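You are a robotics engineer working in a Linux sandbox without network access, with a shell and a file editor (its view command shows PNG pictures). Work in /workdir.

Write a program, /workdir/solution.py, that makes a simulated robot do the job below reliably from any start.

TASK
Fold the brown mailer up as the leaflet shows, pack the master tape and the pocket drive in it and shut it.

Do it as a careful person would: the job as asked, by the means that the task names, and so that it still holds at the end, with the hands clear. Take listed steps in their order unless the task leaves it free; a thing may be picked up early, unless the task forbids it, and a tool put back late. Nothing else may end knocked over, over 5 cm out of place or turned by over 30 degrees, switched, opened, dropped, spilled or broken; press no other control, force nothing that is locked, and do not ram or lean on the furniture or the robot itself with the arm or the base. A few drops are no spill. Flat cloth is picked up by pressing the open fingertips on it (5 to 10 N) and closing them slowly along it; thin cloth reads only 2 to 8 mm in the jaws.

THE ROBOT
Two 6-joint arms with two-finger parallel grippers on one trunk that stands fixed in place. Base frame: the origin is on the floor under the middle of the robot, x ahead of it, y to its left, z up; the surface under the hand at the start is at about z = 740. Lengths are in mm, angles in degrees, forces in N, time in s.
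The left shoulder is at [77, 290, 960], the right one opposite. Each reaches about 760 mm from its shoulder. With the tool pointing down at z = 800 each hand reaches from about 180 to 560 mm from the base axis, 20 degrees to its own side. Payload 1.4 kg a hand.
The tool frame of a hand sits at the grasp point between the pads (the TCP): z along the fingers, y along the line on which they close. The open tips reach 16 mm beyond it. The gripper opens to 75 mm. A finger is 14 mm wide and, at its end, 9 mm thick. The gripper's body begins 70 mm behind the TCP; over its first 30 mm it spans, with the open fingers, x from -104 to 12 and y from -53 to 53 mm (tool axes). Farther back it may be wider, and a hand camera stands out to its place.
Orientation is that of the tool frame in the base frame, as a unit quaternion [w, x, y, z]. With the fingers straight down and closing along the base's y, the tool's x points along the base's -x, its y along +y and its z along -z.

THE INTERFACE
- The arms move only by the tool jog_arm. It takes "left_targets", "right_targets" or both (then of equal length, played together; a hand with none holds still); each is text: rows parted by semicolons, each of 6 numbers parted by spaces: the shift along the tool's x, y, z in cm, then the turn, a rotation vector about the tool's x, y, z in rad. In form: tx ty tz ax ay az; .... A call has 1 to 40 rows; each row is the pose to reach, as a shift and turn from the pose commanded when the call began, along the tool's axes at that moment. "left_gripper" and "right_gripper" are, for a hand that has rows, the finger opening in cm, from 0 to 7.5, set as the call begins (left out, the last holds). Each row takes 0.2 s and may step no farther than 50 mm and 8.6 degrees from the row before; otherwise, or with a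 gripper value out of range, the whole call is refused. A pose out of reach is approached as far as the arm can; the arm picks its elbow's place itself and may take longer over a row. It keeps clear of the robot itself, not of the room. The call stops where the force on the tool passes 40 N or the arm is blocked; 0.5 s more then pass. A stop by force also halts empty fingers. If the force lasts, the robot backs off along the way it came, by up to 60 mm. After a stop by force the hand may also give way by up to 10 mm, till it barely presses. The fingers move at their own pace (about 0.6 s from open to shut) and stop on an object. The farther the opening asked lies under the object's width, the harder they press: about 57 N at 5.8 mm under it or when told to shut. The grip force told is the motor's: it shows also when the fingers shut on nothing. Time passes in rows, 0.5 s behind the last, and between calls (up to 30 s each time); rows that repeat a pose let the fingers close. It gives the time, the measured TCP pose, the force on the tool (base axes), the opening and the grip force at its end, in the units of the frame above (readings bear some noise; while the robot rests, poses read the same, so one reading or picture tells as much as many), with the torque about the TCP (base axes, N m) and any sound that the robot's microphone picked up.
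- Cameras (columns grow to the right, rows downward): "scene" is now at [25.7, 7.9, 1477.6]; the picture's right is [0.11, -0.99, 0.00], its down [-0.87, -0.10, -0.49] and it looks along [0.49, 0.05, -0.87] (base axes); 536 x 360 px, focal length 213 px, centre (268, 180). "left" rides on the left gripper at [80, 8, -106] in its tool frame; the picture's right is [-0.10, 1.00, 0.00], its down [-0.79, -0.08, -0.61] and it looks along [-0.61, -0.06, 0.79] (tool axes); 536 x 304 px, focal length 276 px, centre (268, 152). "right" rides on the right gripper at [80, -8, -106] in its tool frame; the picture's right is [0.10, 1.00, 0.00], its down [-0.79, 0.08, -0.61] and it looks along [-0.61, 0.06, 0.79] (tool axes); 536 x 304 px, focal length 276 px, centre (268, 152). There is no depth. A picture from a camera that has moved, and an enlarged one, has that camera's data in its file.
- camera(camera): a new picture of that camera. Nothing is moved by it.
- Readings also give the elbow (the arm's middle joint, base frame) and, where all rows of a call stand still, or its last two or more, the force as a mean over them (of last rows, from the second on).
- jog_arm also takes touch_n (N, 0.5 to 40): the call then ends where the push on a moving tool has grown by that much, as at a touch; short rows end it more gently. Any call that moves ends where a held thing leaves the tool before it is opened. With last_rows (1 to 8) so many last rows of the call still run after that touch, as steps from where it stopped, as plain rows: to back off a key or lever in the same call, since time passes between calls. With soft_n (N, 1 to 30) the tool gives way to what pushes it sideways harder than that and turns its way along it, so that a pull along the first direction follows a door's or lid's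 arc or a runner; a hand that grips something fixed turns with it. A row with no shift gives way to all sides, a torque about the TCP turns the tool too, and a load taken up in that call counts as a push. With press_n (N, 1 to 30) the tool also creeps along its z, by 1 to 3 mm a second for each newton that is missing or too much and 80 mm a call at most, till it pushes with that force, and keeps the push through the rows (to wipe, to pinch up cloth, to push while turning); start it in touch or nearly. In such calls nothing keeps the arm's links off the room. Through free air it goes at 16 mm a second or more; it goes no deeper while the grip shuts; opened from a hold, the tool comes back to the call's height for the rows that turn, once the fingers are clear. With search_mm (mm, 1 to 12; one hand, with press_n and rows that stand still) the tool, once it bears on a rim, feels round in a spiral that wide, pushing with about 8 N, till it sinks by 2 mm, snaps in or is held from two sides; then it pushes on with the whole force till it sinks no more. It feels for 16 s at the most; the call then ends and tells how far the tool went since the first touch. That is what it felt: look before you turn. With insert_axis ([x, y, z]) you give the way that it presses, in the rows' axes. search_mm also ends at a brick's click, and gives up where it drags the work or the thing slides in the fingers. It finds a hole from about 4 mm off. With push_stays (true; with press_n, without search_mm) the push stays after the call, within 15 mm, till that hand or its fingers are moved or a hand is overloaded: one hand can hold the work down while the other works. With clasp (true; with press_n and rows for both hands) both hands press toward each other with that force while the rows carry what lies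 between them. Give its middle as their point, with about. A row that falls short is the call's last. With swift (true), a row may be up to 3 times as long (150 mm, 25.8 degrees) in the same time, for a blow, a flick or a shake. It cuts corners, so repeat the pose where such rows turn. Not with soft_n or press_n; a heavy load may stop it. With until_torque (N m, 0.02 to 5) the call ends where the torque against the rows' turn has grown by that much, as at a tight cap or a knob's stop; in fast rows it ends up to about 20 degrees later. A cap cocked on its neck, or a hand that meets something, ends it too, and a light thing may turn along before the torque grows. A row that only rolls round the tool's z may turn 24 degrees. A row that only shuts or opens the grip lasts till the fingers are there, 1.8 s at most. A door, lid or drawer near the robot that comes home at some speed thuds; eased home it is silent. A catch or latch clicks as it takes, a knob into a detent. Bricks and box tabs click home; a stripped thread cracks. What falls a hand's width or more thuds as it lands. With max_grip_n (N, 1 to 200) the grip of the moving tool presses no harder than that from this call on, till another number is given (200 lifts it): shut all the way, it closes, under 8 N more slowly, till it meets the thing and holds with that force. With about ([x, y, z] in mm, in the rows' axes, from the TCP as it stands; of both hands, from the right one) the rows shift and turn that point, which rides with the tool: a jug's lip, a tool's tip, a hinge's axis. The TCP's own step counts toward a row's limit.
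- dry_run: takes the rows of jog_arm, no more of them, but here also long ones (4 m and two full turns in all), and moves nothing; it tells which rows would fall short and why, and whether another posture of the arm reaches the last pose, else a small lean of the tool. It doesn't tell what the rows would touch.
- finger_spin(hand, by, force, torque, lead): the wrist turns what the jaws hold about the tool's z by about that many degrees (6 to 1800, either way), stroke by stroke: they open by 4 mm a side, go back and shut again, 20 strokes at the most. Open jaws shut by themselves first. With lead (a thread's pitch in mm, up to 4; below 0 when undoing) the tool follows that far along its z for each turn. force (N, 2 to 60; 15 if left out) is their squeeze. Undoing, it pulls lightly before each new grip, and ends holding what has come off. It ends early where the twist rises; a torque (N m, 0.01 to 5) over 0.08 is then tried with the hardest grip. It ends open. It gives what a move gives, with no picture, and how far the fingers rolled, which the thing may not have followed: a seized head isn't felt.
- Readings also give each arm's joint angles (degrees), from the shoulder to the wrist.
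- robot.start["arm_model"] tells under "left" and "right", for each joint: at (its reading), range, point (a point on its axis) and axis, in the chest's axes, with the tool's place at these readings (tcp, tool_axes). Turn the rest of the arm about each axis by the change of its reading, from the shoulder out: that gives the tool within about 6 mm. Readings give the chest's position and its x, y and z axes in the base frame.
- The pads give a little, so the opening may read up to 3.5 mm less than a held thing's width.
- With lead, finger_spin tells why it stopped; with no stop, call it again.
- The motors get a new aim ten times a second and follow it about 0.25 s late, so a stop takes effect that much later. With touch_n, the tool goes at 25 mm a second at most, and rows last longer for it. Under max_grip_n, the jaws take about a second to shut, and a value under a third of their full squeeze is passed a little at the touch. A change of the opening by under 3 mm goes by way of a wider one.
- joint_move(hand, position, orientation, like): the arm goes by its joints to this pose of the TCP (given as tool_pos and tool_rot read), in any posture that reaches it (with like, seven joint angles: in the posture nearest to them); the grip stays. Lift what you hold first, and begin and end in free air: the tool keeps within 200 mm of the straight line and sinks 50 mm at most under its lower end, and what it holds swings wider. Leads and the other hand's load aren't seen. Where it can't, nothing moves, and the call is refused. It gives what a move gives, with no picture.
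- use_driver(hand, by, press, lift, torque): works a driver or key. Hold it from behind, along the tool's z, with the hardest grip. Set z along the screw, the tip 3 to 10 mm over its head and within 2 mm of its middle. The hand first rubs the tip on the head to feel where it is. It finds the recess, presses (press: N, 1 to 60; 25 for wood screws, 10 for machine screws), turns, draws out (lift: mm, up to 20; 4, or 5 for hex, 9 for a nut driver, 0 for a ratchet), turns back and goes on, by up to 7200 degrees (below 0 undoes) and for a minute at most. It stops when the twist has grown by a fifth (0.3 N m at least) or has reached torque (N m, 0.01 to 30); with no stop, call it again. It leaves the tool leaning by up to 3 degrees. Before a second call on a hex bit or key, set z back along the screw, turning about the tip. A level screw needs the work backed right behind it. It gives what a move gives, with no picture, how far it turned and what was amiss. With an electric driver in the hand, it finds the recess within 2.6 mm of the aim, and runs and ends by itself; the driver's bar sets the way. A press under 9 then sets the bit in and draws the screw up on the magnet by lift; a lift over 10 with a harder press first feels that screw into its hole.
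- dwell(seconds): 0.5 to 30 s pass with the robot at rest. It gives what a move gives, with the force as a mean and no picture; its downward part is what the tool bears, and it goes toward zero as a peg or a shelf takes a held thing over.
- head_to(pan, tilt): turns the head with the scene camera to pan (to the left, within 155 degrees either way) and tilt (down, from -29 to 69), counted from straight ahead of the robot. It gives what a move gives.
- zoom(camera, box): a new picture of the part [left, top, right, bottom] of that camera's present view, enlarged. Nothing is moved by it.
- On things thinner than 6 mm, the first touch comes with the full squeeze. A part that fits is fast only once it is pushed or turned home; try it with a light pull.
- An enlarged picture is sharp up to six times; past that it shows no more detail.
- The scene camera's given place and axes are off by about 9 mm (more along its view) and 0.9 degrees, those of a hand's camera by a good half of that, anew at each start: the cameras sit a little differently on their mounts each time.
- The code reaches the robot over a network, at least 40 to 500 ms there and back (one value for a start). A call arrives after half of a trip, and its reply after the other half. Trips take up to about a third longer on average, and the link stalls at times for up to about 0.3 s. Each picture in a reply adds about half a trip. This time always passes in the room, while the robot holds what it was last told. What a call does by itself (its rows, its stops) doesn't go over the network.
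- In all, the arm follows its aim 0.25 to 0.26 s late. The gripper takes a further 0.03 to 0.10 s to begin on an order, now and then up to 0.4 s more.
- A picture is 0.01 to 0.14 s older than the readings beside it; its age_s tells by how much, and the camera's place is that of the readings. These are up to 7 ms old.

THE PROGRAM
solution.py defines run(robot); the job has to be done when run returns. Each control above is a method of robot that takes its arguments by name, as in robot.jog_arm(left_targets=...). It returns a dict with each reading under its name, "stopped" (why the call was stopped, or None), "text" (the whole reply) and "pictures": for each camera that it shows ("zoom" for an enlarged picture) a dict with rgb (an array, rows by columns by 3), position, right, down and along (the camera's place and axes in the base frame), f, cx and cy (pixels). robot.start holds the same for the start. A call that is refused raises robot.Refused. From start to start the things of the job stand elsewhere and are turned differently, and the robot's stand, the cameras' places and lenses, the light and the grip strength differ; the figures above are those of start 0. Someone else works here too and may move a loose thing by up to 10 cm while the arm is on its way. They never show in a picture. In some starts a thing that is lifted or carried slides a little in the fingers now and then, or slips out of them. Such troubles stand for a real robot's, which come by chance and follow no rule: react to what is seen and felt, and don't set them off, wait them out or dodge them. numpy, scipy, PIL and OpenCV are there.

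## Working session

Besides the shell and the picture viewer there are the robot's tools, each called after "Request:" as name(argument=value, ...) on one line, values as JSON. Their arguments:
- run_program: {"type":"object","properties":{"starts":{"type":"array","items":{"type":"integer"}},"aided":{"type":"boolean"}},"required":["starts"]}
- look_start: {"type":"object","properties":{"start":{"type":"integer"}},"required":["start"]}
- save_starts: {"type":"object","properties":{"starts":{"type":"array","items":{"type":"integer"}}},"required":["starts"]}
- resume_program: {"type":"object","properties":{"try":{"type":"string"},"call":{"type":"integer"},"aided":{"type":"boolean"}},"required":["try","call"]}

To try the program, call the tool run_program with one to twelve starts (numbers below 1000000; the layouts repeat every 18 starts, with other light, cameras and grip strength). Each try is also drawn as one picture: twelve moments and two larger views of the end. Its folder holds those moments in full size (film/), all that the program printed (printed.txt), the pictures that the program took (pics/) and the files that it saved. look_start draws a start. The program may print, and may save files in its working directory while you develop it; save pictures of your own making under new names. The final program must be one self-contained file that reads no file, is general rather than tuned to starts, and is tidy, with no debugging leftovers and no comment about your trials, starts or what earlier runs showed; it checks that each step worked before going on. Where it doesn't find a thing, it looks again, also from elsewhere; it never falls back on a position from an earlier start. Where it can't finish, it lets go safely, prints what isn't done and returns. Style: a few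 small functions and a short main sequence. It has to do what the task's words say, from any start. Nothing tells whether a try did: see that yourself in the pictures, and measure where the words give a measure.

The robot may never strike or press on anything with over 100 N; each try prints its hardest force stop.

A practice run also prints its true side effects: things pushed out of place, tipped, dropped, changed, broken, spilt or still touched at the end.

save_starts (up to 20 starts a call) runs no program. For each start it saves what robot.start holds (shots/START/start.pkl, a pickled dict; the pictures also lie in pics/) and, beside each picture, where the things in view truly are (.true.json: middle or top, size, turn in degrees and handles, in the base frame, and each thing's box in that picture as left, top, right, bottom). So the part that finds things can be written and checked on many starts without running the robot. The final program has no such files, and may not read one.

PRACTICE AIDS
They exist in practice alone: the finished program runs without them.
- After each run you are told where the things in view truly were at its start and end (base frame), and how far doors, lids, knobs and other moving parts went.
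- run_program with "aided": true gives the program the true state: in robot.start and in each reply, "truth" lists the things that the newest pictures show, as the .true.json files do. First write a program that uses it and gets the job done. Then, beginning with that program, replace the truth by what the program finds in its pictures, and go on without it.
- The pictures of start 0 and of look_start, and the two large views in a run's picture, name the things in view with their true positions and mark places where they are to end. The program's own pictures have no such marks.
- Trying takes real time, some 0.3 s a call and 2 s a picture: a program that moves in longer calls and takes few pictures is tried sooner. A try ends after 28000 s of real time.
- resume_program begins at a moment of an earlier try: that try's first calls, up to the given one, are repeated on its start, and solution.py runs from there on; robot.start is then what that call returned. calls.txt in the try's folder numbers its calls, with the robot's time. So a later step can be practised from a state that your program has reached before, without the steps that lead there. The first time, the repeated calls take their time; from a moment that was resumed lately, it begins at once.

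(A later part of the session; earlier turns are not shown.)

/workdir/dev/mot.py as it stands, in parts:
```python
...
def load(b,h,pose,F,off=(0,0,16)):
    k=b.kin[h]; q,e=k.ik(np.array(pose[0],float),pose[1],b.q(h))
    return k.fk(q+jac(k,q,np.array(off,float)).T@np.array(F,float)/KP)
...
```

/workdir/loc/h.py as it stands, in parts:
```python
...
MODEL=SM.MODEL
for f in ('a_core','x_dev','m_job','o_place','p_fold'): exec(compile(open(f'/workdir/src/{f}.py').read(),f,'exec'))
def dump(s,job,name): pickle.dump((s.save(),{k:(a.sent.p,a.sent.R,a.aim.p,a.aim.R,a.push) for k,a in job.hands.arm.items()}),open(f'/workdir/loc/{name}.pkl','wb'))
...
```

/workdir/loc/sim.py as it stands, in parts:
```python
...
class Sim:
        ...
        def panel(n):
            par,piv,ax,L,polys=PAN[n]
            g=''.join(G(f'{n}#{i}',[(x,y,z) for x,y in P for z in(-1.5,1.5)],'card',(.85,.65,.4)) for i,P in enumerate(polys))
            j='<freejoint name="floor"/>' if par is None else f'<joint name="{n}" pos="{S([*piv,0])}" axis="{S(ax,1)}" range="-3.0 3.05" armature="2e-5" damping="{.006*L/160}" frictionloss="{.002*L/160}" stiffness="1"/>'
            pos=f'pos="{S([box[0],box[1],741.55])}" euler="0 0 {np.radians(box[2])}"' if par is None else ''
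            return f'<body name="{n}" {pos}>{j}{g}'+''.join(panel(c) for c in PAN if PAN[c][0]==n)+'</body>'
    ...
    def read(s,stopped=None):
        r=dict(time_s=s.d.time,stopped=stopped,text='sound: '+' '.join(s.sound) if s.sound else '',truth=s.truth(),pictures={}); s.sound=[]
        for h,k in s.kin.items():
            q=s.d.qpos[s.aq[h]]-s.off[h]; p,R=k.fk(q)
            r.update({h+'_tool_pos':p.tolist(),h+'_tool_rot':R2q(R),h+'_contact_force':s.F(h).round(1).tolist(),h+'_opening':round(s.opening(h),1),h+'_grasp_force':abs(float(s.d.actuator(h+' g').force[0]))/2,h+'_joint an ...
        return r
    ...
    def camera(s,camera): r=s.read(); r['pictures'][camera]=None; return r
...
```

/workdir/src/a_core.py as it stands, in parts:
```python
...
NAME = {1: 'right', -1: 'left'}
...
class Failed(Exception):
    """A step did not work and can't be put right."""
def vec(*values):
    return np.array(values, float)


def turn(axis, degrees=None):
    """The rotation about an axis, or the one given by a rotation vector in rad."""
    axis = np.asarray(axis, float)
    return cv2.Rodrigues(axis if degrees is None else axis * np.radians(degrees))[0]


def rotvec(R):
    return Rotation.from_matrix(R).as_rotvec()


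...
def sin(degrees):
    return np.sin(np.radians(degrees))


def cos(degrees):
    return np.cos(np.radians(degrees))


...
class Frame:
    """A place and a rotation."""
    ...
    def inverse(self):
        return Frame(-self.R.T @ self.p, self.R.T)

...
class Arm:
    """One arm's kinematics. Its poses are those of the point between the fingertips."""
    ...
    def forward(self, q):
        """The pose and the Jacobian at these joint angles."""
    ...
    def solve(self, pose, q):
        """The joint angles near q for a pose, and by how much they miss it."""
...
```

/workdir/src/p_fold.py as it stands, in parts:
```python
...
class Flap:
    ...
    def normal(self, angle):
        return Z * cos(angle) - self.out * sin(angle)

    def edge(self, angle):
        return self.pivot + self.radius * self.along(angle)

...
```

View /workdir/pics/s.png

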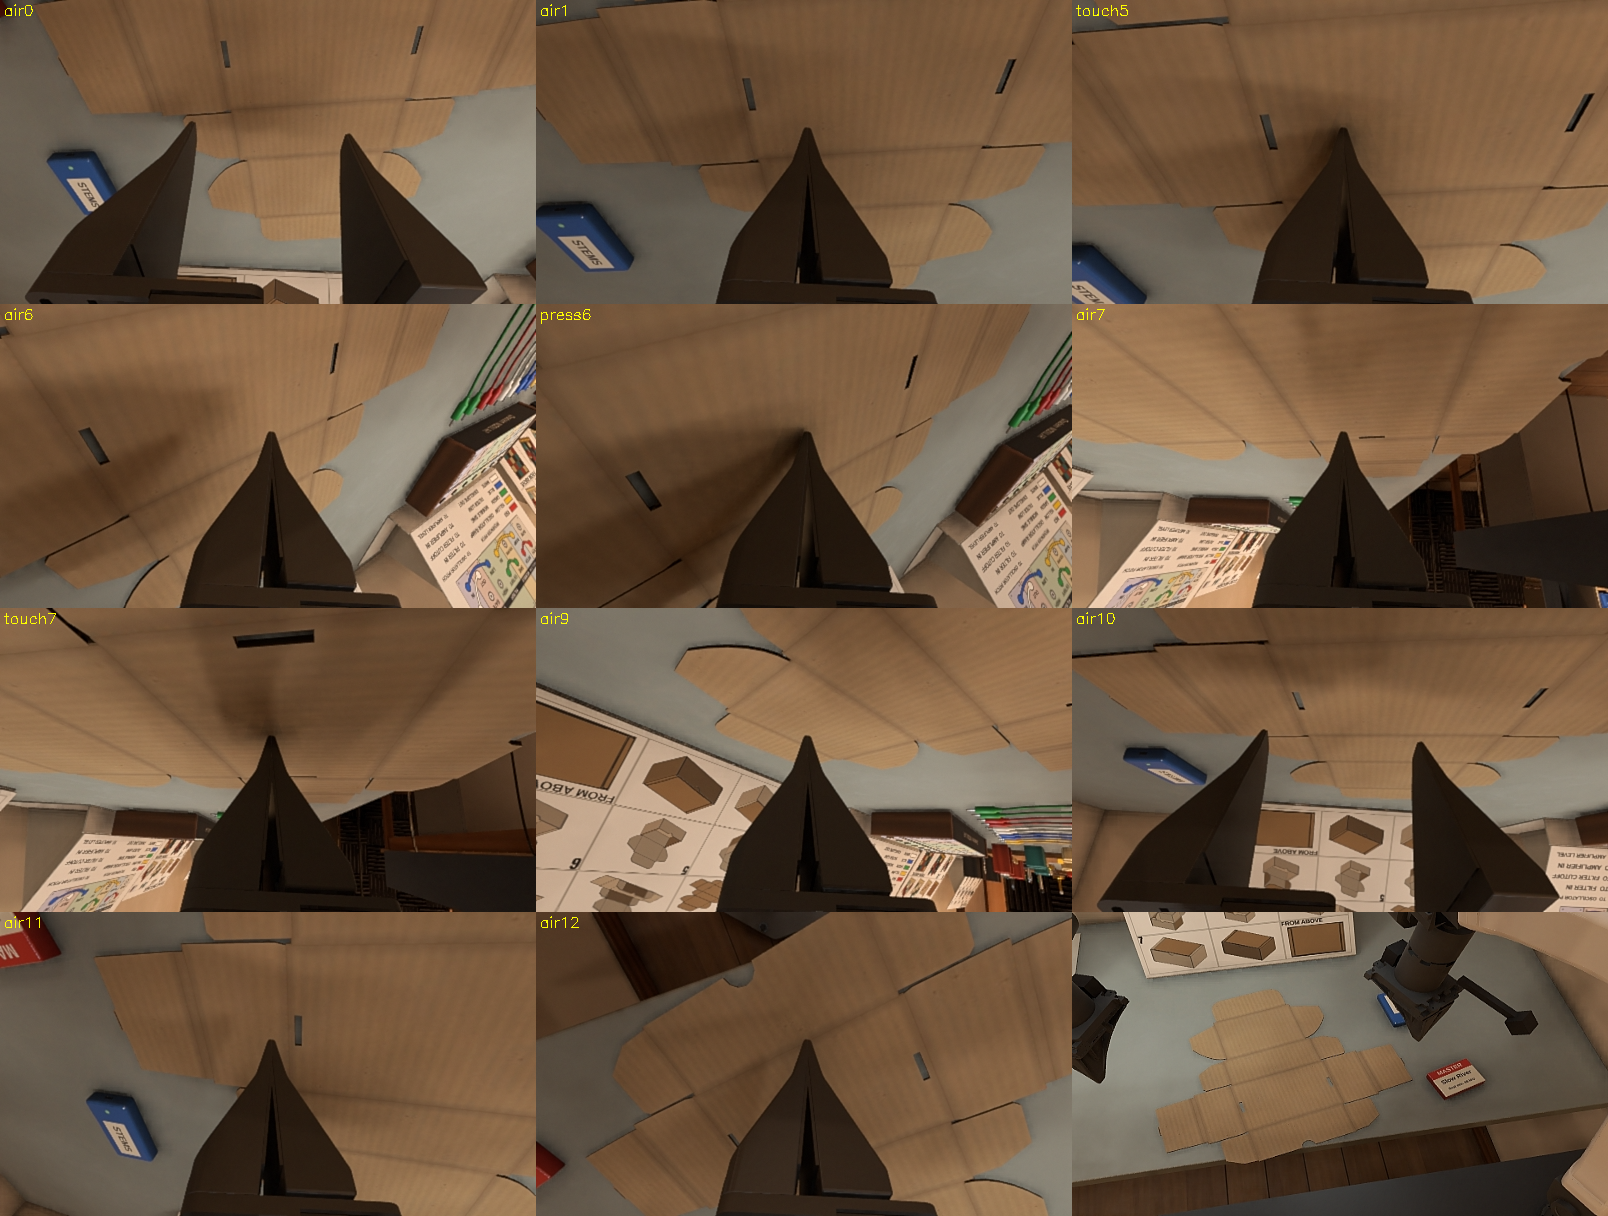

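```bash
cd /workdir; cat > src/b_model.py <<'E'


def flip(points, sx=1, sy=1):
    return [(x * sx, y * sy) for x, y in points]


def whole(half):
    return half + flip(half, -1)[::-1]


def blank():
    """Each panel of the mailer: its parent, a point of its crease, the crease's axis and its flat outline."""
    ear = [(80, 55), (123, 55), (127, 59), (127, 94), (102, 109), (80, 110.4)]
    wing = [(72, 115), (79, 116), (90, 120.5), (99, 126.5), (107, 134), (116, 145), (124, 157), (124, 187.5), (72, 205.5)]
    notch = [(11 * cos(a), 11 * sin(a) - 112.3) for a in (0, 30, 60, 90)]
    panels = {'floor': (None, (0, 0), X, whole([(80, -51.5), (83.3, -51.5), (83.3, 51.5), (80, 51.5)])),
              'front wall': ('floor', (0, -51.5), -X, whole([(80, -51.5), (80, -112.3)] + notch)),
              'back wall': ('floor', (0, 51.5), X, whole([(80, 51.5), (80, 112.3)])),
              'lid': ('back wall', (0, 112.3), X, whole([(72, 112.3), (72, 212.3)])),
              'tuck flap': ('lid', (0, 212.3), X, whole([(67.5, 212.3), (67.5, 251), (65.5, 259), (60, 265), (52, 267)]))}
    for side, name in NAME.items():
        for part, parent, outline in (
                ('front ear', 'front wall', flip(ear, 1, -1)), ('back ear', 'back wall', ear), ('lid wing', 'lid', wing),
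                ('outer wall', 'floor', [(83.3, -51.5), (89, -53), (144.3, -53), (144.3, 53), (89, 53), (83.3, 51.5)]),
                ('wall top', name + ' outer wall', [(144.3, -49), (151.1, -49), (151.1, 49), (144.3, 49)]),
                ('inner wall', name + ' wall top', [(151.1, -49), (209.5, -45.5), (209.5, 45.5), (151.1, 49)])):
            panels[name + ' ' + part] = (parent, (side * outline[0][0], 0), -side * Y, flip(outline, side))
    return panels


PANELS = blank()
SLOTS = [flip([(74, -11), (78.5, -11), (78.5, 11), (74, 11)], side) for side in NAME]
GRID = vec(220, 120)  # the flat blank is drawn in half millimetres from this far left and in front of the origin


def draw_blank():
    labels = np.full((800, 880), -1, np.int16)
    for label, outline in [*enumerate(p[3] for p in PANELS.values()), *((-1, slot) for slot in SLOTS)]:
        cv2.fillPoly(labels, [np.int32((outline + GRID) * 32)], label, shift=4)
    return labels


LABELS = draw_blank()


def panel_at(flat):
    """The number of the panel at each point of the flat blank, or -1."""
    u, v = np.clip(np.nan_to_num((flat[..., :2] + GRID) * 2 + .5), 0, (879, 799)).astype(int).T
    return LABELS[v, u].T


def along_outline(outline, step):
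    """Points along an outline, with their outward normals."""
    outline = np.array(outline, float)
    outline = outline if cv2.contourArea(np.float32(outline), True) > 0 else outline[::-1]
    for a, b in zip(outline, np.roll(outline, -1, axis=0)):
        length = np.linalg.norm(b - a)
        count = round(length / step)
        for i in range(count):
            yield vec(*(a + (b - a) * (i + .5) / count), 0), vec(b[1] - a[1], a[0] - b[0], 0) / length


def cut_edges():
    """Points on the cut edges of the blank: their panels, places and outward normals."""
    edges = [(i, p, n) for i, panel in enumerate(PANELS.values()) for p, n in along_outline(panel[3], 4)
             if panel_at(p + 1.2 * n) < 0]
    edges += [(0, p, -n) for slot in SLOTS for p, n in along_outline(slot, 2.2)]
    return [np.array(column) for column in zip(*edges)]


EDGE_PANEL, EDGE_POINT, EDGE_NORMAL = cut_edges()


def panel_frames(angle):
    """For each panel, the frame that takes its flat middle plane to its place in the folded mailer."""
    frames = {None: Frame(1.5 * Z)}
    for name, (parent, point, axis, _) in PANELS.items():
        R, point = turn(axis, angle.get(name, 0)), vec(*point, 0)
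        frames[name] = frames[parent] @ Frame(point - R @ point, R)
    return {name: frames[name] for name in PANELS}


def hidden(points, eye, frames):
    """Which of the points a panel hides from the eye."""
    behind = np.zeros(len(points), bool)
    for label, frame in enumerate(frames):
        start, end = frame.inverse()(eye), frame.inverse()(points)
        for height in (-1.2, 1.2):
            share = (start[2] - height) / (start[2] - end[:, 2] + 1e-9)
            behind |= (share > 0) & (share < 1) & (panel_at(start + share[:, None] * (end - start)) == label) \
                & ((1 - share) * np.linalg.norm(end - start, axis=1) > 1.5)
    return behind
E
cat > src/c_see.py <<'E'


class Picture:
    """A camera's picture and the camera's place as it is told."""

    def __init__(self, data):
        self.rgb = np.float32(data['rgb'])
        axes = np.array([data['right'], data['down'], data['along']], float).T
        self.camera = Frame(data['position'], Rotation.from_matrix(axes).as_matrix())
        self.f, self.centre = data['f'], vec(data['cx'], data['cy']) - .5
        self.free = np.ones(self.rgb.shape[:2], np.float32)  # 0 where the robot is in the way
        self.tan = np.log(np.maximum(self.rgb[..., 0] - .6 * self.rgb[..., 2], 0) + 25)

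    def project(self, points):
        """The pixels of points that are given in the camera's frame."""
        return self.centre + self.f * points[..., :2] / np.maximum(points[..., 2:], 10)

    def block(self, points):
        """Marks the hull of these points, in the camera's frame, as hidden."""
        cv2.fillConvexPoly(self.free, cv2.convexHull(np.int32(self.project(np.array(points)))), 0)

    def contrast(self, pixels, normals, blur):
        """How strongly the card's colour falls off at the pixels, along the normals."""
        smooth = cv2.GaussianBlur(self.tan, (0, 0), blur)
        dx, dy = (sample(cv2.Sobel(smooth, -1, *order) * self.free, pixels) * blur / 3.2 for order in ((1, 0), (0, 1)))
        across, along = -dx * normals[..., 0] - dy * normals[..., 1], dx * normals[..., 1] - dy * normals[..., 0]
        return np.tanh(np.maximum(across - np.abs(along), 0) / .4)


def sample(image, pixels):
    flat = np.float32(pixels).reshape(len(pixels), -1, 2)
    return cv2.remap(image, flat, None, cv2.INTER_LINEAR).reshape(pixels.shape[:-1])


def nudge(values):
    """The frame for a shift in mm and a turn in degrees."""
    return Frame(values[:3], turn(np.radians(values[3:6])))


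class Edges:
    """The points on the mailer's edges that a camera should see. The frames take the panels into the camera's frame."""

    def __init__(self, picture, frames):
        self.picture = picture
        eyes = np.array([frame.inverse().p for frame in frames])[EDGE_PANEL] - EDGE_POINT
        eyes /= np.linalg.norm(eyes, axis=1)[:, None]
        face, rim = 1.5 * np.sign(eyes[:, 2:]) * Z, (eyes * EDGE_NORMAL).sum(axis=1) > .3
        self.panel = np.r_[EDGE_PANEL, EDGE_PANEL[rim]]
        self.point = np.r_[EDGE_POINT + face, (EDGE_POINT - face)[rim]]
        outward = np.r_[EDGE_NORMAL, face[rim] / 1.5]
        points = self.place(frames)
        pixels = picture.project(points)
        along, out = (picture.project(self.place(frames, step)) - pixels
                      for step in (np.cross(np.r_[EDGE_NORMAL, EDGE_NORMAL[rim]], Z), outward))
        self.normal = along[:, ::-1] * (1, -1) / (np.linalg.norm(along, axis=1)[:, None] + 1e-9)
        self.normal *= np.sign((self.normal * out).sum(axis=1))[:, None]
        self.keep((points[:, 2] > 40) & (sample(picture.free, pixels) > .5) & ~hidden(points, np.zeros(3), frames)
                  & (np.linalg.norm(along, axis=1) * points[:, 2] > .35 * picture.f))

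    def keep(self, chosen):
        self.panel, self.point, self.normal = self.panel[chosen], self.point[chosen], self.normal[chosen]

    def place(self, frames, step=0):
        R, p = np.array([f.R for f in frames]), np.array([f.p for f in frames])
        return np.einsum('nij,nj->ni', R[self.panel], self.point + step) + p[self.panel]

    def pixels(self, frames):
        return self.picture.project(self.place(frames))

    def score(self, frames, shifts, blur):
        """For each point and each shift of it in the picture, how well it lies on an edge."""
        return self.picture.contrast(self.pixels(frames)[:, None] + shifts, self.normal[:, None], blur)

    def match(self, frames, reach):
        """Looks for the edges in the picture, across their run."""
        steps = np.linspace(-reach, reach, 49)
        score = self.score(frames, steps[:, None] * self.normal[:, None], max(.8, reach / 8))
        best = (score * (1 - .4 * (steps / reach) ** 2)).argmax(axis=1)
        self.found = self.pixels(frames) + steps[best, None] * self.normal
        self.weight = score[np.arange(len(best)), best] * (np.abs(steps[best]) < reach)

    def misses(self, frames):
        return ((self.pixels(frames) - self.found) * self.normal).sum(axis=1) * self.weight


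def adjust(misses, values, spread, tolerance):
    """Robust least squares, where each value is thought to lie within its spread of zero."""
    for _ in range(5):
        miss = misses(values)
        J = np.array([(misses(values + step) - miss) / .01 for step in np.eye(len(values)) * .01]).T
        weight = .3 / (1 + (miss / tolerance) ** 2) ** 2 / tolerance ** 2
        values = values - np.linalg.solve(J.T * weight @ J + np.diag(spread ** -2.), J.T * weight @ miss + values / spread ** 2)
    return values


def fit(picture, frames_for, values, spread, reaches):
    """Changes the values till the model lies on the picture's edges. Gives them, and the edges."""
    for reach in reaches:
        edges = Edges(picture, frames_for(values))
        if len(edges.panel) < 20:
            raise Failed('the mailer is out of sight')
        edges.match(frames_for(values), reach)
        values = adjust(lambda v: edges.misses(frames_for(v)), values, spread, reach / 3)
    return values, edges


def aim_camera(picture, frames, reach=44):
    """The turn of the camera, in degrees, that roughly lays the model on the picture."""
    shifts = np.mgrid[-reach:reach + 1:2, -reach:reach + 1:2].reshape(2, -1).T
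    best = (-1, None)
    for roll in range(-6, 7, 2):
        rolled = [Frame(R=turn(Z, roll)) @ frame for frame in frames]
        score = Edges(picture, rolled).score(rolled, shifts, 3).sum(axis=0)
        u, v = np.degrees(shifts[score.argmax()] / picture.f) * .85
        best = max(best, (score.max(), (-v, u, roll)))
    return best[1]
E
cat > dev/v.py <<'E'
import pickle,sys,time
for f in ('a_core','b_model','c_see'): exec(compile(open(f'/workdir/src/{f}.py').read(),f,'exec'))
np.set_printoptions(precision=1, suppress=True, linewidth=200)
def overlay(pic,frames,tag='',k=1):
    im=cv2.resize(np.uint8(pic.rgb[...,::-1]*(.7+.3*pic.free[...,None])),None,fx=k,fy=k,interpolation=cv2.INTER_CUBIC); e=Edges(pic,frames)
    for u,v in (e.pixels(frames)+.5)*k-.5: im[int(round(v)) % im.shape[0],int(round(u)) % im.shape[1]]=(0,255,0)
    cv2.putText(im,tag,(3,15),0,.5,(0,255,255),1); return im
def sheet(ims,cols=3,path='/workdir/pics/s.png'):
    h=max(i.shape[0] for i in ims);w=max(i.shape[1] for i in ims); ims=[np.pad(i,((0,h-i.shape[0]),(0,w-i.shape[1]),(0,0))) for i in ims]
    ims=ims+[ims[0]*0]*(-len(ims)%cols); cv2.imwrite(path,np.vstack([np.hstack(ims[i:i+cols]) for i in range(0,len(ims),cols)]))
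def fingers(pic,tool,op):
    for s in(1,-1): pic.block((pic.camera.inverse()@tool)([(x,s*(op/2+y),z) for x,y,z in((6,-7,10),(6,9,10),(-14,-7,8),(-14,9,8),(16,-7,-75),(16,36,-75),(-75,-7,-60),(-75,36,-60))]))
    pic.free[268:]=0
E
cat > dev/v1.py <<'E'
exec(open('/workdir/dev/v.py').read())
import glob
run=sys.argv[1]; D,sc,zm,st=pickle.load(open(f'/workdir/runs/{run}/cal.pkl','rb'))
P=list(panel_frames({}).values()); ims=[]; out=[]
for d in D:
    t=time.time(); pic=Picture(d['pic']); tool=Frame(d['p'],d['R']); fingers(pic,tool,d['op'])
    b=d['box']; box=Frame([*b['centre'][:2],740],turn(Z,b['yaw'])); base=[pic.camera.inverse()@box@p for p in P]
    try:
        v=vec(0,0,0,*aim_camera(pic,base)); fr=lambda v:[nudge(v)@f for f in base]
        v,e=fit(pic,fr,v,vec(12,12,12,5,5,5),(16,12,8,5,3,2))
    except Failed: continue
    cam=pic.camera@nudge(v).inverse(); true=cam@pic.camera.inverse()@tool
    m=e.misses(fr(v)); print(d['side'],d['tag'].ljust(7),len(m),'w %.2f rms %.2f'%(e.weight.mean(),np.sqrt(np.mean(m**2))),'dp',true.p-tool.p,'dR',np.degrees(rotvec(true.R@tool.R.T)),'z %.1f'%(true.p[2]-740),b['centre'][:2],b['yaw'])
    ims.append(overlay(pic,fr(v),d['tag'])); out.append((d,v,e.panel,e.point,e.normal,e.found,e.weight))
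pickle.dump(out,open(f'/workdir/runs/{run}/fit.pkl','wb'))
sheet([ims[i] for i in (0,1,6,7,9,10,11,13,14,15,16,17)])
E
time python3 dev/v1.py 021_start12
```

```text
1 air0    294 w 0.45 rms 0.23 dp [-0.8  1.4 -5.3] dR [ 0.6 -1.1  0.2] z 107.6 [378.0, 2.0] -80.0
1 air1    252 w 0.51 rms 0.18 dp [-0.9  0.6 -4.9] dR [ 0.5 -1.2  0.2] z 37.9 [378.0, 2.0] -80.0
1 air2    243 w 0.52 rms 0.17 dp [-1.4  2.2 -4.1] dR [ 0.7 -1.   0.5] z 35.2 [378.0, 2.0] -80.0
1 air3    246 w 0.52 rms 0.20 dp [-0.4  0.7 -5.1] dR [ 0.6 -1.2  0.2] z 38.1 [378.0, 2.0] -80.0
1 air4    205 w 0.57 rms 0.25 dp [6.7 4.1 2.1] dR [ 1.6 -2.3  0.3] z 32.1 [378.0, 2.0] -80.0
1 air5    223 w 0.56 rms 0.22 dp [-8.6 -2.9 -9.8] dR [-0.1 -0.   0.5] z 22.3 [378.0, 2.0] -80.0
1 touch5  187 w 0.60 rms 0.26 dp [-1.2  1.3 -3.9] dR [ 0.6 -1.1  0.4] z -0.8 [378.0, 2.0] -80.0
1 air6    183 w 0.52 rms 0.17 dp [-1.4  3.4 -3.3] dR [ 0.3 -1.7  0.5] z 35.5 [378.0, 2.0] -80.0
1 touch6  150 w 0.51 rms 0.17 dp [ 0.4  2.7 -2.2] dR [ 0.5 -1.9  0.1] z 3.2 [381.0, 7.0] -80.0
1 press6  158 w 0.50 rms 0.16 dp [4.1 7.2 3.1] dR [ 1.8 -2.4  0.2] z 1.2 [381.0, 7.0] -80.0
1 air7    157 w 0.45 rms 0.12 dp [ 1.8  4.3 -1.7] dR [ 0.6 -1.9 -0.2] z 36.1 [380.0, 7.0] -80.0
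1 touch7  149 w 0.55 rms 0.22 dp [ 2.9  4.5 -0.4] dR [ 0.6 -2.   0.8] z 3.8 [382.0, 10.0] -79.0
1 air8    203 w 0.49 rms 0.14 dp [ 2.5  4.8 -3.9] dR [ 0.9 -1.5  1. ] z 54.5 [382.0, 10.0] -79.0
1 air9    217 w 0.49 rms 0.15 dp [ 1.4  4.7 -0.3] dR [ 0.  -1.5  1.2] z 60.1 [382.0, 10.0] -79.0
1 air10   342 w 0.50 rms 0.18 dp [ 1.3  1.8 -2.9] dR [ 0.2 -0.5  1.1] z 47.0 [382.0, 10.0] -79.0
1 air11   116 w 0.56 rms 0.16 dp [-0.6  3.  -4.9] dR [ 1.1 -0.5  1.2] z 37.8 [382.0, 10.0] -79.0
1 air12   248 w 0.54 rms 0.13 dp [-1.9  1.4 -6. ] dR [ 1.2 -1.1  1. ] z 42.3 [382.0, 10.0] -79.0
-1 air0    320 w 0.46 rms 0.22 dp [-7.9 13.5  4.7] dR [ 1.8  4.  -0.4] z 116.0 [382.0, 10.0] -79.0
-1 air1    205 w 0.53 rms 0.17 dp [-8.2 14.3  5. ] dR [ 1.9  3.9 -0.4] z 45.1 [382.0, 10.0] -79.0
-1 air2    227 w 0.54 rms 0.20 dp [-9.7 10.8  6. ] dR [ 1.6  3.7 -0.5] z 45.7 [382.0, 10.0] -79.0
-1 air3    207 w 0.54 rms 0.17 dp [-7.5 15.   5.3] dR [ 1.8  3.8 -0.3] z 46.4 [382.0, 10.0] -79.0
-1 air4    231 w 0.55 rms 0.24 dp [-11.7  21.3  -0.1] dR [ 2.4  4.9 -0.4] z 43.5 [382.0, 10.0] -79.0
-1 air5    209 w 0.54 rms 0.17 dp [-8.4 13.4  5.2] dR [ 1.9  3.9 -0.5] z 48.0 [382.0, 10.0] -79.0
-1 touch5  125 w 0.57 rms 0.19 dp [-8.3 15.1  6.8] dR [ 2.   3.8 -0.4] z 9.2 [382.0, 10.0] -79.0
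-1 air6    273 w 0.50 rms 0.14 dp [-7.7 14.2  1. ] dR [ 1.4  3.7 -0.6] z 39.7 [382.0, 10.0] -79.0
-1 touch6  220 w 0.50 rms 0.14 dp [-5.4 16.3  3.6] dR [ 1.1  3.5 -0.3] z 11.3 [383.0, 8.0] -79.0
-1 press6  224 w 0.48 rms 0.13 dp [-1.1 12.3  9.5] dR [ 0.2  2.5 -0.1] z 9.2 [383.0, 8.0] -79.0
-1 air7    188 w 0.22 rms 0.17 dp [-0.3 14.3 -5.1] dR [2.9 3.8 1.5] z 33.6 [382.0, 7.0] -79.0
-1 touch7  195 w 0.31 rms 0.19 dp [-0.6 20.3 -6.8] dR [0.7 3.4 1.2] z 4.2 [382.0, 7.0] -79.0
-1 air8    268 w 0.51 rms 0.18 dp [ 2.2 23.7  0.4] dR [ 2.1  3.8 -0.5] z 60.3 [382.0, 7.0] -79.0
-1 air9    258 w 0.47 rms 0.17 dp [ -8.1  20.  -10.4] dR [ 2.2  4.  -1.2] z 51.1 [382.0, 7.0] -79.0
-1 air10   257 w 0.48 rms 0.17 dp [-8.5 17.8 -9.6] dR [ 3.7  4.1 -0.7] z 38.6 [382.0, 7.0] -79.0
-1 air11   58 w 0.51 rms 0.12 dp [-9.5  9.4  6.5] dR [2.7 2.3 0.2] z 48.8 [382.0, 7.0] -79.0
-1 air12   228 w 0.54 rms 0.15 dp [-1.8 11.5  8.1] dR [ 2.   3.4 -0.2] z 54.6 [382.0, 7.0] -79.0
real	0m27.821s
user	0m23.853s
sys	0m3.903s
```

View /workdir/pics/s.png

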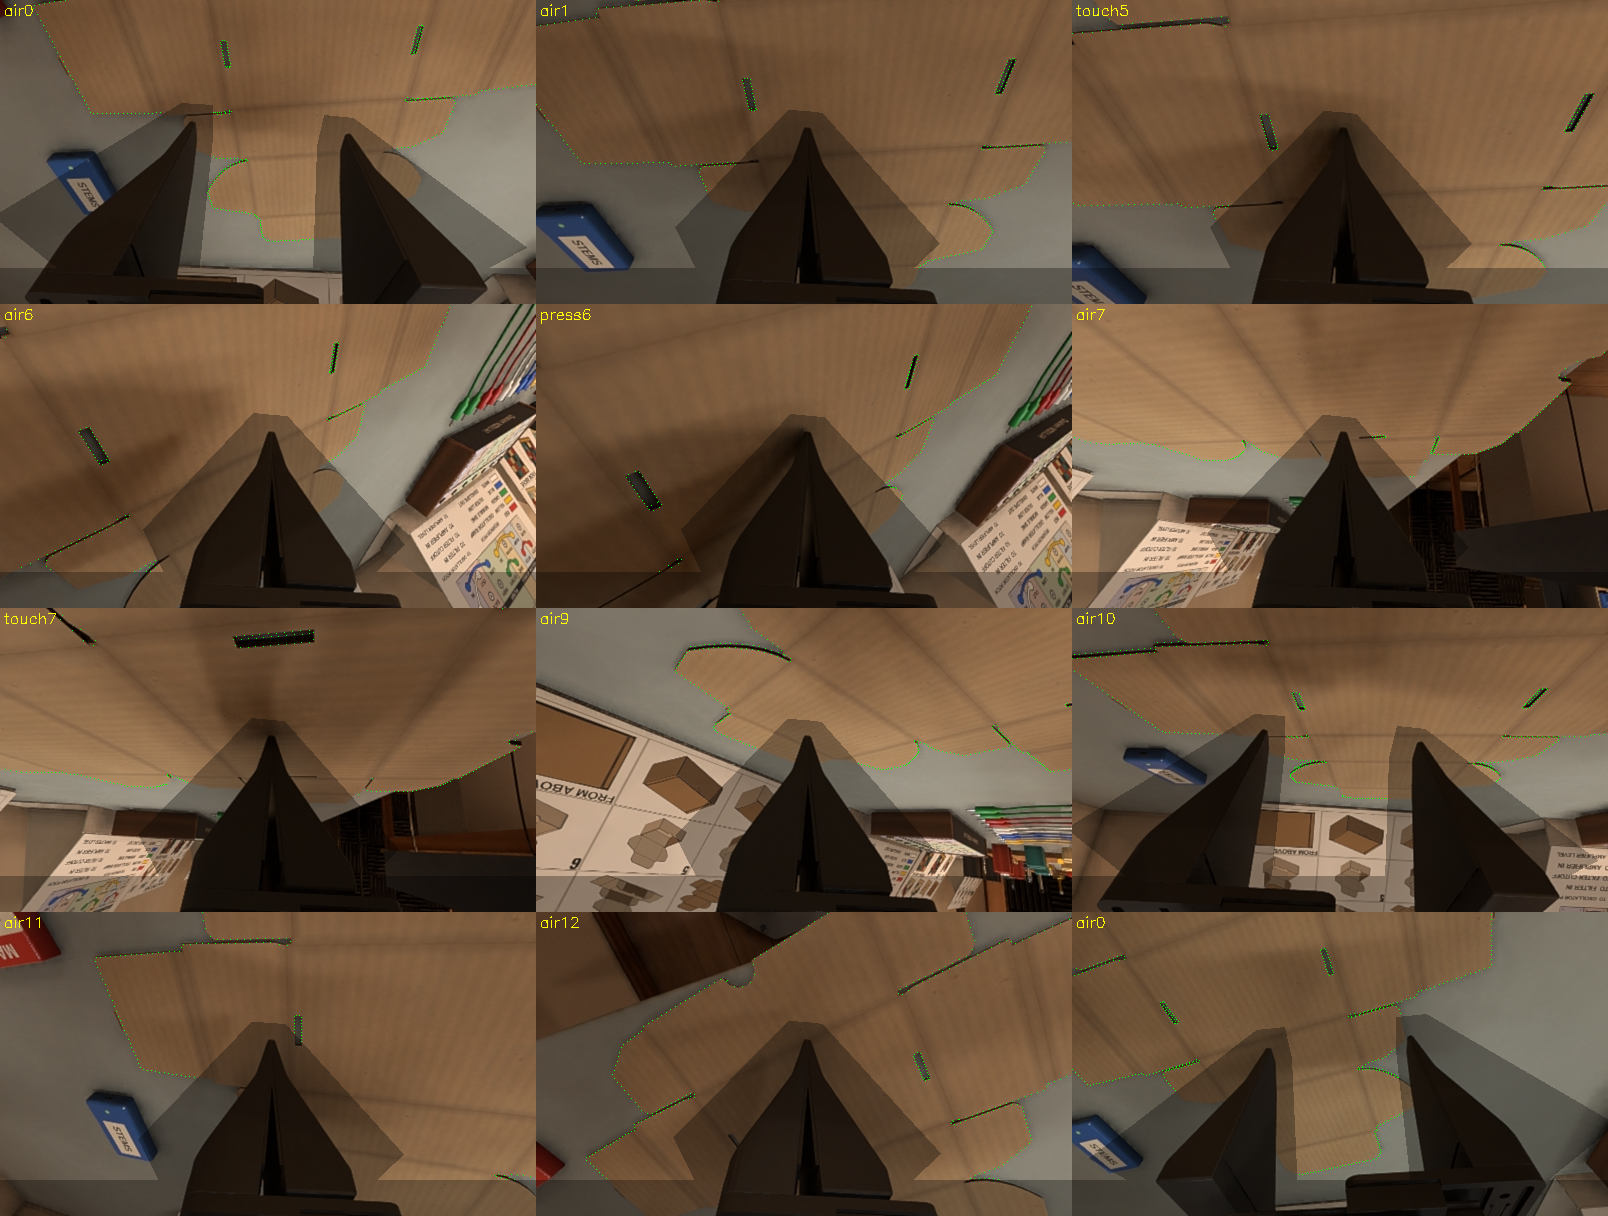

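```bash
cd /workdir; python3 dev/v1.py 021_start17 >/tmp/o17 & python3 dev/v1.py 021_start11 > /tmp/o11; wait; cat > dev/v2.py <<'E'
exec(open('/workdir/dev/v.py').read())
from scipy.optimize import least_squares
run=sys.argv[1]; D,sc,zm,st=pickle.load(open(f'/workdir/runs/{run}/cal.pkl','rb')); F=pickle.load(open(f'/workdir/runs/{run}/fit.pkl','rb'))
for side in (1,-1):
    arm=Arm(side,st,st['arm_model'][NAME[side]]); rows=[]
    for d,v,pa,pt,n,f,w in F:
        if d['side']!=side or w.mean()<.4 or len(w)<100: continue
        pic=Picture(d['pic']); tool=Frame(d['p'],d['R']); cam=pic.camera@nudge(v).inverse(); mount=pic.camera.inverse()@tool
        q,_=arm.solve(tool,d['q']); qs,_=arm.solve(Frame(d['sp'],d['sR']),d['q'])
        rows.append((d,cam,mount,q,qs-q))
    def res(x,show=False):
        r=[]
        for d,cam,mount,q,dq in rows:
            true=cam@mount@nudge(x[6:12]); pred=arm.forward(q+np.radians(x[:6]))[0]
            e=np.r_[true.p-pred.p,np.degrees(rotvec(true.R@pred.R.T))*3]; r+=list(e)
            if show:
                qt,_=arm.solve(true,q); print(d['tag'].ljust(7),'e',e[:3],'joint resid',np.round(np.degrees(qt-q)-x[:6],1),'dq',np.degrees(dq),'age',d['pic']['age_s'])
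        return np.r_[r,x[:6]/3,x[6:9]/3,x[9:]/.5]
    x=least_squares(res,np.zeros(12),loss='soft_l1').x; print('side',side,'off',x[:6].round(2),'mount',x[6:]); res(x,True)
E
python3 dev/v2.py 021_start12;python3 dev/v2.py 021_start11
```

```text
side 1 off [ 0.3 -1.1  1.6 -2.  -0.  -0.4] mount [-1.   1.5 -5.2 -0.3 -0.1 -0. ]
air0    e [-1.3 -0.2 -0.6] joint resid [ 0.  -0.2  0.5 -0.2  0.   0.5] dq [ 0.3  0.1  0.6 -0.5  0.2  0.4] age 0.036
air1    e [-1.2 -0.9 -0.6] joint resid [ 0.  -0.3  0.7 -0.3  0.1  0.4] dq [ 0.2 -0.3  1.3 -1.1  0.1  0.2] age 0.032
air2    e [-0.9  1.7  1. ] joint resid [ 0.2 -0.  -0.2  0.3 -0.1  0.4] dq [-0.  -0.7  1.  -0.5  0.1  0.2] age 0.034
air3    e [-0.8 -0.9 -0.8] joint resid [-0.  -0.2  0.6 -0.3  0.1  0.4] dq [-0.  -0.5  1.6 -1.1  0.1 -0. ] age 0.026
air4    e [4.1 0.1 5.4] joint resid [-0.3 -3.4  5.6 -3.7 -0.   0.1] dq [-0.  -2.2  3.5 -2.5  0.1 -0.1] age 0.035
air5    e [-8.7 -4.3 -5.5] joint resid [ 0.2 -0.2  1.9 -0.4 -0.   0.4] dq [-0.1 -0.7 -0.8  0.7 -0.  -0.1] age 0.014
touch5  e [-1.6 -0.3  0.1] joint resid [ 0.1 -0.2  0.5 -0.1  0.   0.3] dq [-0.   1.9  0.7 -2.3  0.1 -0. ] age 0.021
air6    e [ 0.  -0.1 -0.6] joint resid [ 0.1 -0.1  0.3 -0.3  0.4  0.2] dq [-0.2 -0.1 -0.  -0.3 -0.2 -0.1] age 0.032
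touch6  e [ 1.7 -1.2 -0.2] joint resid [-0.2 -0.2  0.5 -0.8  0.3  0.3] dq [-0.1  2.2  0.1 -0.8  1.7 -0.5] age 0.038
press6  e [5.3 3.5 5.3] joint resid [-0.2 -0.5  0.1 -1.4 -0.6  0.6] dq [-0.   7.3  3.6  5.1 15.1 -3.3] age 0.032
air7    e [ 0.1 -0.1  0.2] joint resid [ 0.1 -0.2  0.4 -0.5  0.5  0.8] dq [ 0.2 -0.8  0.8 -0.5  0.1 -0.2] age 0.027
touch7  e [ 1.2 -0.1  0.8] joint resid [-0.   0.  -0.3  0.4  0.2 -0.5] dq [ 0.1  2.4  0.4 -1.6  0.5 -0.3] age 0.02
air8    e [0.5 2.3 0.7] joint resid [ 0.2  0.3 -0.7  0.4 -0.  -0.2] dq [ 0.3 -0.2 -0.1  0.2  0.4  0.5] age 0.02
air9    e [-1.6  1.9  0.4] joint resid [ 0.4  0.  -0.3  0.6  0.1 -0.5] dq [ 0.   0.3 -0.3 -0.2  0.1  0.2] age 0.022
air10   e [ 0.1  1.5 -0.2] joint resid [ 0.1  0.5 -0.9  0.9 -0.1 -0.5] dq [ 0.1 -0.2  0.2  0.2  0.   0.1] age 0.019
air11   e [-1.1  2.6 -0.3] joint resid [ 0.2  0.4 -0.6  0.4 -0.6 -0.5] dq [-0.1  0.9 -1.   0.3  0.1  0. ] age 0.026
air12   e [ 0.4 -0.6 -1.7] joint resid [-0.1 -0.1  0.5 -0.6 -0.  -0.4] dq [-0.1 -0.2 -0.2 -0.1 -0.1 -0. ] age 0.043
side -1 off [-2.   2.  -2.9  5.5 -0.4 -2.4] mount [-5.1  3.9  3.7 -0.2  0.2 -0.1]
air0    e [ 1.1 -1.3 -0.7] joint resid [ 0.1  0.4 -0.5  0.1  0.   0.2] dq [-0.1  0.4 -0.4  0.3  0.  -0.2] age 0.023
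air1    e [ 0.6 -0.5  0.5] joint resid [ 0.1  0.  -0.2  0.1  0.1  0.1] dq [-0.5  0.2 -0.2  0.3 -0.2 -0.4] age 0.029
air2    e [-0.4 -0.  -0.3] joint resid [ 0.2 -0.4  0.6 -0.6  0.3  0.2] dq [-0.4  0.2 -0.4  0.1 -0.2 -0.5] age 0.021
air3    e [1.4 0.2 0.8] joint resid [-0.1 -0.1 -0.2  0.   0.2  0.1] dq [ 0.   0.4 -0.4  0.4 -0.1  0. ] age 0.046
air4    e [-1.5  1.7 -2.7] joint resid [-0.1  1.4 -1.9  1.6 -0.1 -0. ] dq [-0.   1.5 -2.   1.6 -0.2 -0. ] age 0.042
air5    e [ 0.5 -1.5  0.8] joint resid [ 0.2  0.  -0.3  0.2  0.1  0.2] dq [-0.2  0.   0.7 -0.2 -0.2 -0.3] age 0.021
touch5  e [0.7 0.3 3. ] joint resid [ 0.1 -0.4 -0.1  0.3  0.3  0.1] dq [-0.2  2.1  0.4 -2.1 -0.1 -0.2] age 0.044
air6    e [-3.3 -0.3 -0.1] joint resid [ 0.2  0.4 -0.6  1.3 -0.2 -0.5] dq [-0.1 -0.1  0.1  0.2 -0.4 -0.1] age 0.035
touch6  e [-1.3  1.6  3.4] joint resid [-0.2 -0.1 -0.6  1.8 -0.4 -0.7] dq [ 0.2  2.5  0.4 -2.3  2.1 -0.3] age 0.029
press6  e [ 3.6 -2.3  9. ] joint resid [-0.2 -0.8 -0.6  0.8 -0.9 -0.1] dq [-0.   6.1  3.9  2.4 16.1 -3.3] age 0.036
air8    e [ 7.1  3.1 -2.6] joint resid [-1.1  1.2 -1.1  0.2 -0.1 -1.1] dq [ 0.   0.3 -0.5  0.2  0.1  0.3] age 0.038
air9    e [ 0.2 -1.6 -1.8] joint resid [-0.1  0.7 -0.8  0.6 -0.8 -0.5] dq [-0.   0.   0.3 -0.4 -0.   0.3] age 0.04
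air10   e [-2.1  4.  -4.8] joint resid [-0.5  0.1  1.2 -1.3 -0.6 -0.7] dq [ 0.3 -0.4  0.2  0.2  0.3  0.3] age 0.041
air12   e [1.  0.6 0.2] joint resid [ 0.  -0.1 -0.  -0.   0.4  0.2] dq [ 0.2 -0.7  0.2 -0.1 -0.2  0.4] age 0.015
side 1 off [-0.2 -0.6  1.  -1.2 -0.4  0. ] mount [ 2.6 -2.9 -1.   0.6 -0.1  0. ]
air0    e [-0.4 -0.5 -0.6] joint resid [-0.  -0.4  0.8 -0.6  0.   0.2] dq [ 0.   0.3 -0.6  0.6 -0.   0.1] age 0.03
air1    e [-0.1 -0.7 -0.4] joint resid [-0.1  0.   0.   0.1  0.1  0.3] dq [-0.1  0.7 -0.9  0.7 -0.2 -0.2] age 0.013
air2    e [-1.1  1.9  0.3] joint resid [ 0.4 -0.2  0.1 -0.1  0.1  0.5] dq [-0.4 -0.  -0.4  0.5 -0.2 -0.5] age 0.04
air3    e [ 0.2 -1.1  0. ] joint resid [-0.1 -0.1  0.1  0.   0.1  0.3] dq [ 0.1  1.  -1.2  0.5 -0.2 -0.1] age 0.043
air4    e [-0.5 -3.1 -1.4] joint resid [-0.2 -1.9  4.2 -2.2  0.1  0.1] dq [ 0.1 -0.   1.  -0.8 -0.1  0. ] age 0.014
air5    e [-1.   0.6 -0.4] joint resid [ 0.1  0.2 -0.2  0.3  0.   0.3] dq [-0.2 -0.  -0.3  0.8  0.1 -0. ] age 0.04
touch5  e [-0.9 -0.3  0.4] joint resid [ 0.  -0.1  0.2  0.1  0.   0.2] dq [-0.3  2.2 -0.  -1.7  0.1 -0.1] age 0.021
air6    e [-0.6  0.3 -0.7] joint resid [ 0.2 -0.2  0.4 -0.5  0.3  0.1] dq [-0.4 -0.1 -0.1 -0.2 -0.3  0. ] age 0.023
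touch6  e [ 0.6 -1.4  0.5] joint resid [-0.1 -0.3  0.4 -0.3  0.1 -0.3] dq [ 0.1  2.1  0.2 -1.4  1.9 -0.2] age 0.017
press6  e [4.1 3.4 6. ] joint resid [-0.1 -0.6  0.  -0.9 -0.7  0. ] dq [ 0.1  7.4  3.3  5.3 15.1 -3.1] age 0.043
touch7  e [ 1.1 -0.2  1.3] joint resid [ 0.  -0.  -0.5  0.7  0.3 -0.3] dq [ 0.2  2.5  0.5 -2.2  0.7 -0.7] age 0.044
air8    e [-0.1  1.8  0.7] joint resid [ 0.2  0.3 -0.6  0.5  0.1  0.2] dq [ 0.5 -0.2 -0.1  0.2  0.3  0.4] age 0.018
air9    e [-1.7  1.1  0.4] joint resid [ 0.2 -0.2  0.1  0.1 -0.  -0.4] dq [ 0.1  0.3 -0.2 -0.1  0.5  0.3] age 0.029
air10   e [ 0.2 -0.2 -0.3] joint resid [ 0.   0.2 -0.3  0.4  0.1 -0.1] dq [ 0.3 -0.1  0.2 -0.1  0.2  0.4] age 0.031
air11   e [-0.3  2.2 -0.1] joint resid [ 0.1  0.2 -0.4  0.2 -0.5 -0. ] dq [-0.1  0.5 -0.5  0.1  0.   0. ] age 0.013
air12   e [ 0.7 -0.5 -1.7] joint resid [-0.1 -0.5  1.1 -1.2  0.1  0. ] dq [ 0.2 -0.2  0.1 -0.1 -0.1  0.3] age 0.039
side -1 off [-1.2  0.5 -0.4  1.1 -1.  -0.2] mount [ 3.1  3.8  2.7 -0.3 -0.1 -0.1]
air0    e [-0.2  0.  -0.7] joint resid [ 0.1 -0.2  0.4 -0.4  0.1  0.1] dq [-0.1  0.3 -0.7  0.8  0.2  0. ] age 0.038
air1    e [-0.4  0.4 -0.3] joint resid [ 0.1 -0.1  0.2 -0.1  0.2  0.1] dq [-0.2  0.2  0.2 -0.1  0.1 -0.1] age 0.021
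air2    e [ 0.4 -0.4 -0. ] joint resid [ 0.   0.2 -0.3  0.2 -0.1 -0.3] dq [-0.1 -0.3  0.1  0.1  0.1 -0.3] age 0.015
air3    e [0.6 0.3 0. ] joint resid [ 0.  -0.1  0.1 -0.1  0.3  0.1] dq [ 0.4  0.6 -0.9  0.6  0.1  0.4] age 0.022
air4    e [-0.   0.  -0.4] joint resid [ 0.   0.2 -0.2  0.1 -0.  -0.1] dq [ 0.2  0.5 -0.8  0.7  0.2  0.1] age 0.025
air5    e [-0.9 -1.4 -0.4] joint resid [ 0.4 -0.   0.1 -0.1  0.3  0.2] dq [-0.2 -0.1 -0.3  0.3  0.1 -0.3] age 0.039
air6    e [-1.8 -0.8 -0.1] joint resid [ 0.3  0.2 -0.4  0.8  0.2 -0.3] dq [-0.  -0.1  0.4 -0.4  0.1  0.3] age 0.042
touch6  e [0.5 0.6 1.3] joint resid [-0.1  0.1 -0.6  1.  -0.1 -0.2] dq [ 0.4  1.9  0.4 -2.1  2.6  0.2] age 0.036
press6  e [ 4.9 -2.4  6.2] joint resid [-0.2 -0.3 -0.7  0.3 -0.7  0.1] dq [ 0.2  6.5  3.2  3.4 16.5 -3.2] age 0.038
air7    e [ 0.6  0.4 -0.1] joint resid [-0.1  0.3 -0.5  0.6 -0.1 -0.1] dq [ 0.2 -0.2  0.2 -0.3  0.2  0. ] age 0.015
touch7  e [1.  1.  1.9] joint resid [-0.3 -0.1 -0.5  0.8 -0.2 -0.1] dq [ 0.4  3.   0.5 -3.1  0.8 -0.3] age 0.042
air8    e [ 1.3  0.2 -0.1] joint resid [-0.1  0.1 -0.1 -0.2  0.   0.1] dq [ 0.2  0.  -0.3  0.3  0.1  0.2] age 0.022
air9    e [-2.3 -2.5  1. ] joint resid [ 0.3 -0.1 -0.1  0.5 -0.2  0. ] dq [-0.2  0.7 -0.8  0.2  0.2  0.3] age 0.02
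air10   e [-1.1  1.4 -1.3] joint resid [-0.3 -0.1  0.5 -0.4 -0.5 -0.3] dq [-0.1 -0.3  0.2 -0.1 -0.1 -0.1] age 0.022
air12   e [ 0.7  2.3 -1.2] joint resid [-0.2 -0.1  0.4 -0.3  0.2 -0. ] dq [ 0.1 -0.2 -0.3  0.  -0.3  0.3] age 0.037
```

```bash
cd /workdir; cat > dev/v3.py <<'E'
exec(open('/workdir/dev/v.py').read())
from scipy.optimize import least_squares
def apexes(pics,tool,op):
    pic=pics[0]; bright=np.max([p.rgb.sum(axis=2)/np.median(p.rgb.sum(axis=2)) for p in pics],axis=0); out=[]
    for s in (1,-1):
        u,v=np.int32(pic.project((pic.camera.inverse()@tool)((2,s*(op/2+1),0))))
        win=cv2.resize(bright[v-25:v+25,u-25:u+25],None,fx=4,fy=4,interpolation=cv2.INTER_LINEAR)
        dark=win<(np.percentile(win,3)+np.percentile(win,70))/2
        rows,cols=np.nonzero(dark); top=rows<=rows.min()+6
        out.append(vec(u-25+(cols[top].mean()+.5)/4-.5,v-25+rows.min()/4-.5))
    return out
for run in ('021_start12','021_start11','021_start17'):
  D,sc,zm,st=pickle.load(open(f'/workdir/runs/{run}/cal.pkl','rb')); F=pickle.load(open(f'/workdir/runs/{run}/fit.pkl','rb'))
  for side in (1,-1):
    arm=Arm(side,st,st['arm_model'][NAME[side]]); rows=[]
    for d,v,pa,pt,n,f,w in F:
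        if d['side']!=side or w.mean()<.4 or len(w)<100 or d['tag'] in('air4','air5','press6'): continue
        pic=Picture(d['pic']); tool=Frame(d['p'],d['R']); cam=pic.camera@nudge(v).inverse(); mount=pic.camera.inverse()@tool
        q,_=arm.solve(tool,d['q']); qs,_=arm.solve(Frame(d['sp'],d['sR']),d['q']); rows.append((d,cam,mount,q,qs-q))
    def res(x):
        r=[]
        for d,cam,mount,q,dq in rows:
            true=cam@mount@nudge(x[6:12]); pred=arm.forward(q+np.radians(x[:6])-.055*dq)[0]
            r+=list(np.r_[true.p-pred.p,np.degrees(rotvec(true.R@pred.R.T))*3])
        return np.r_[r,x[:6]/3,x[6:9]/3,x[9:]/.4]
    x=least_squares(res,np.zeros(12),loss='soft_l1').x
    dd=[d for d in D if d['side']==side and d['op']>70]; pics=[Picture(d['pic']) for d in dd]; tool=Frame(dd[0]['p'],dd[0]['R'])
    A=apexes(pics,tool,dd[0]['op']); M=pics[0].camera.inverse()@tool@nudge(x[6:]); eye=M.inverse().p; o=[]
    for a in A:
        ray=M.R.T@vec(*(a-pics[0].centre)/pics[0].f,1); o.append(eye-ray*eye[2]/ray[2])
    tz=[(d['tag'],round((cam@mount@nudge(x[6:])).p[2]-743,1)) for d,cam,mount,q,dq in rows if 'touch' in d['tag']]
    print(run,side,len(rows),'off',x[:6],'mount',x[6:],'apex',o[0][:2],o[1][:2],'op',dd[0]['op'],tz)
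E
python3 dev/v3.py
```

```text
021_start12 1 14 off [ 0.4 -0.6  1.3 -2.1 -0.  -0.5] mount [-0.8  2.  -3.2 -0.2 -0.1 -0. ] apex [ 5.2 38.6] [  4.7 -40.9] op 74.9 [('touch5', np.float64(-0.5)), ('touch6', np.float64(4.0)), ('touch7', np.float64(4.0))]
021_start12 -1 11 off [-1.8  2.1 -2.5  5.  -0.3 -2.2] mount [-4.4  2.5  5.5 -0.1  0.1 -0.1] apex [ 1.6 34.6] [  1.3 -44.1] op 75.0 [('touch5', np.float64(0.5)), ('touch6', np.float64(2.1))]
021_start11 1 13 off [-0.1 -0.5  1.2 -1.5 -0.3  0.1] mount [ 3.  -2.5  0.2  0.6 -0.2  0. ] apex [ 5.  39.6] [  5.4 -39.8] op 74.9 [('touch5', np.float64(-1.2)), ('touch6', np.float64(3.1)), ('touch7', np.float64(3.2))]
021_start11 -1 12 off [-1.1  0.6 -0.3  0.9 -0.9 -0.1] mount [ 3.4  3.1  3.7 -0.3 -0.1 -0. ] apex [ 4.5 38.5] [  4.9 -40.8] op 75.2 [('touch6', np.float64(2.7)), ('touch7', np.float64(3.3))]
021_start17 1 13 off [-0.9  2.8 -4.3  5.3  2.2  0.1] mount [ 3.8 -3.8 -0.7  0.5  0.2  0. ] apex [ 4.  43.2] [  4.3 -36.8] op 75.1 [('touch6', np.float64(-1.0)), ('touch7', np.float64(-0.9))]
021_start17 -1 11 off [-0.2 -2.3  4.3 -4.9 -2.   1.9] mount [ 7.4 -1.6  1.3 -0.3 -0.4  0. ] apex [ 4.3 40.2] [  3.9 -40.1] op 74.8 [('touch5', np.float64(-1.9)), ('touch7', np.float64(2.6))]
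```

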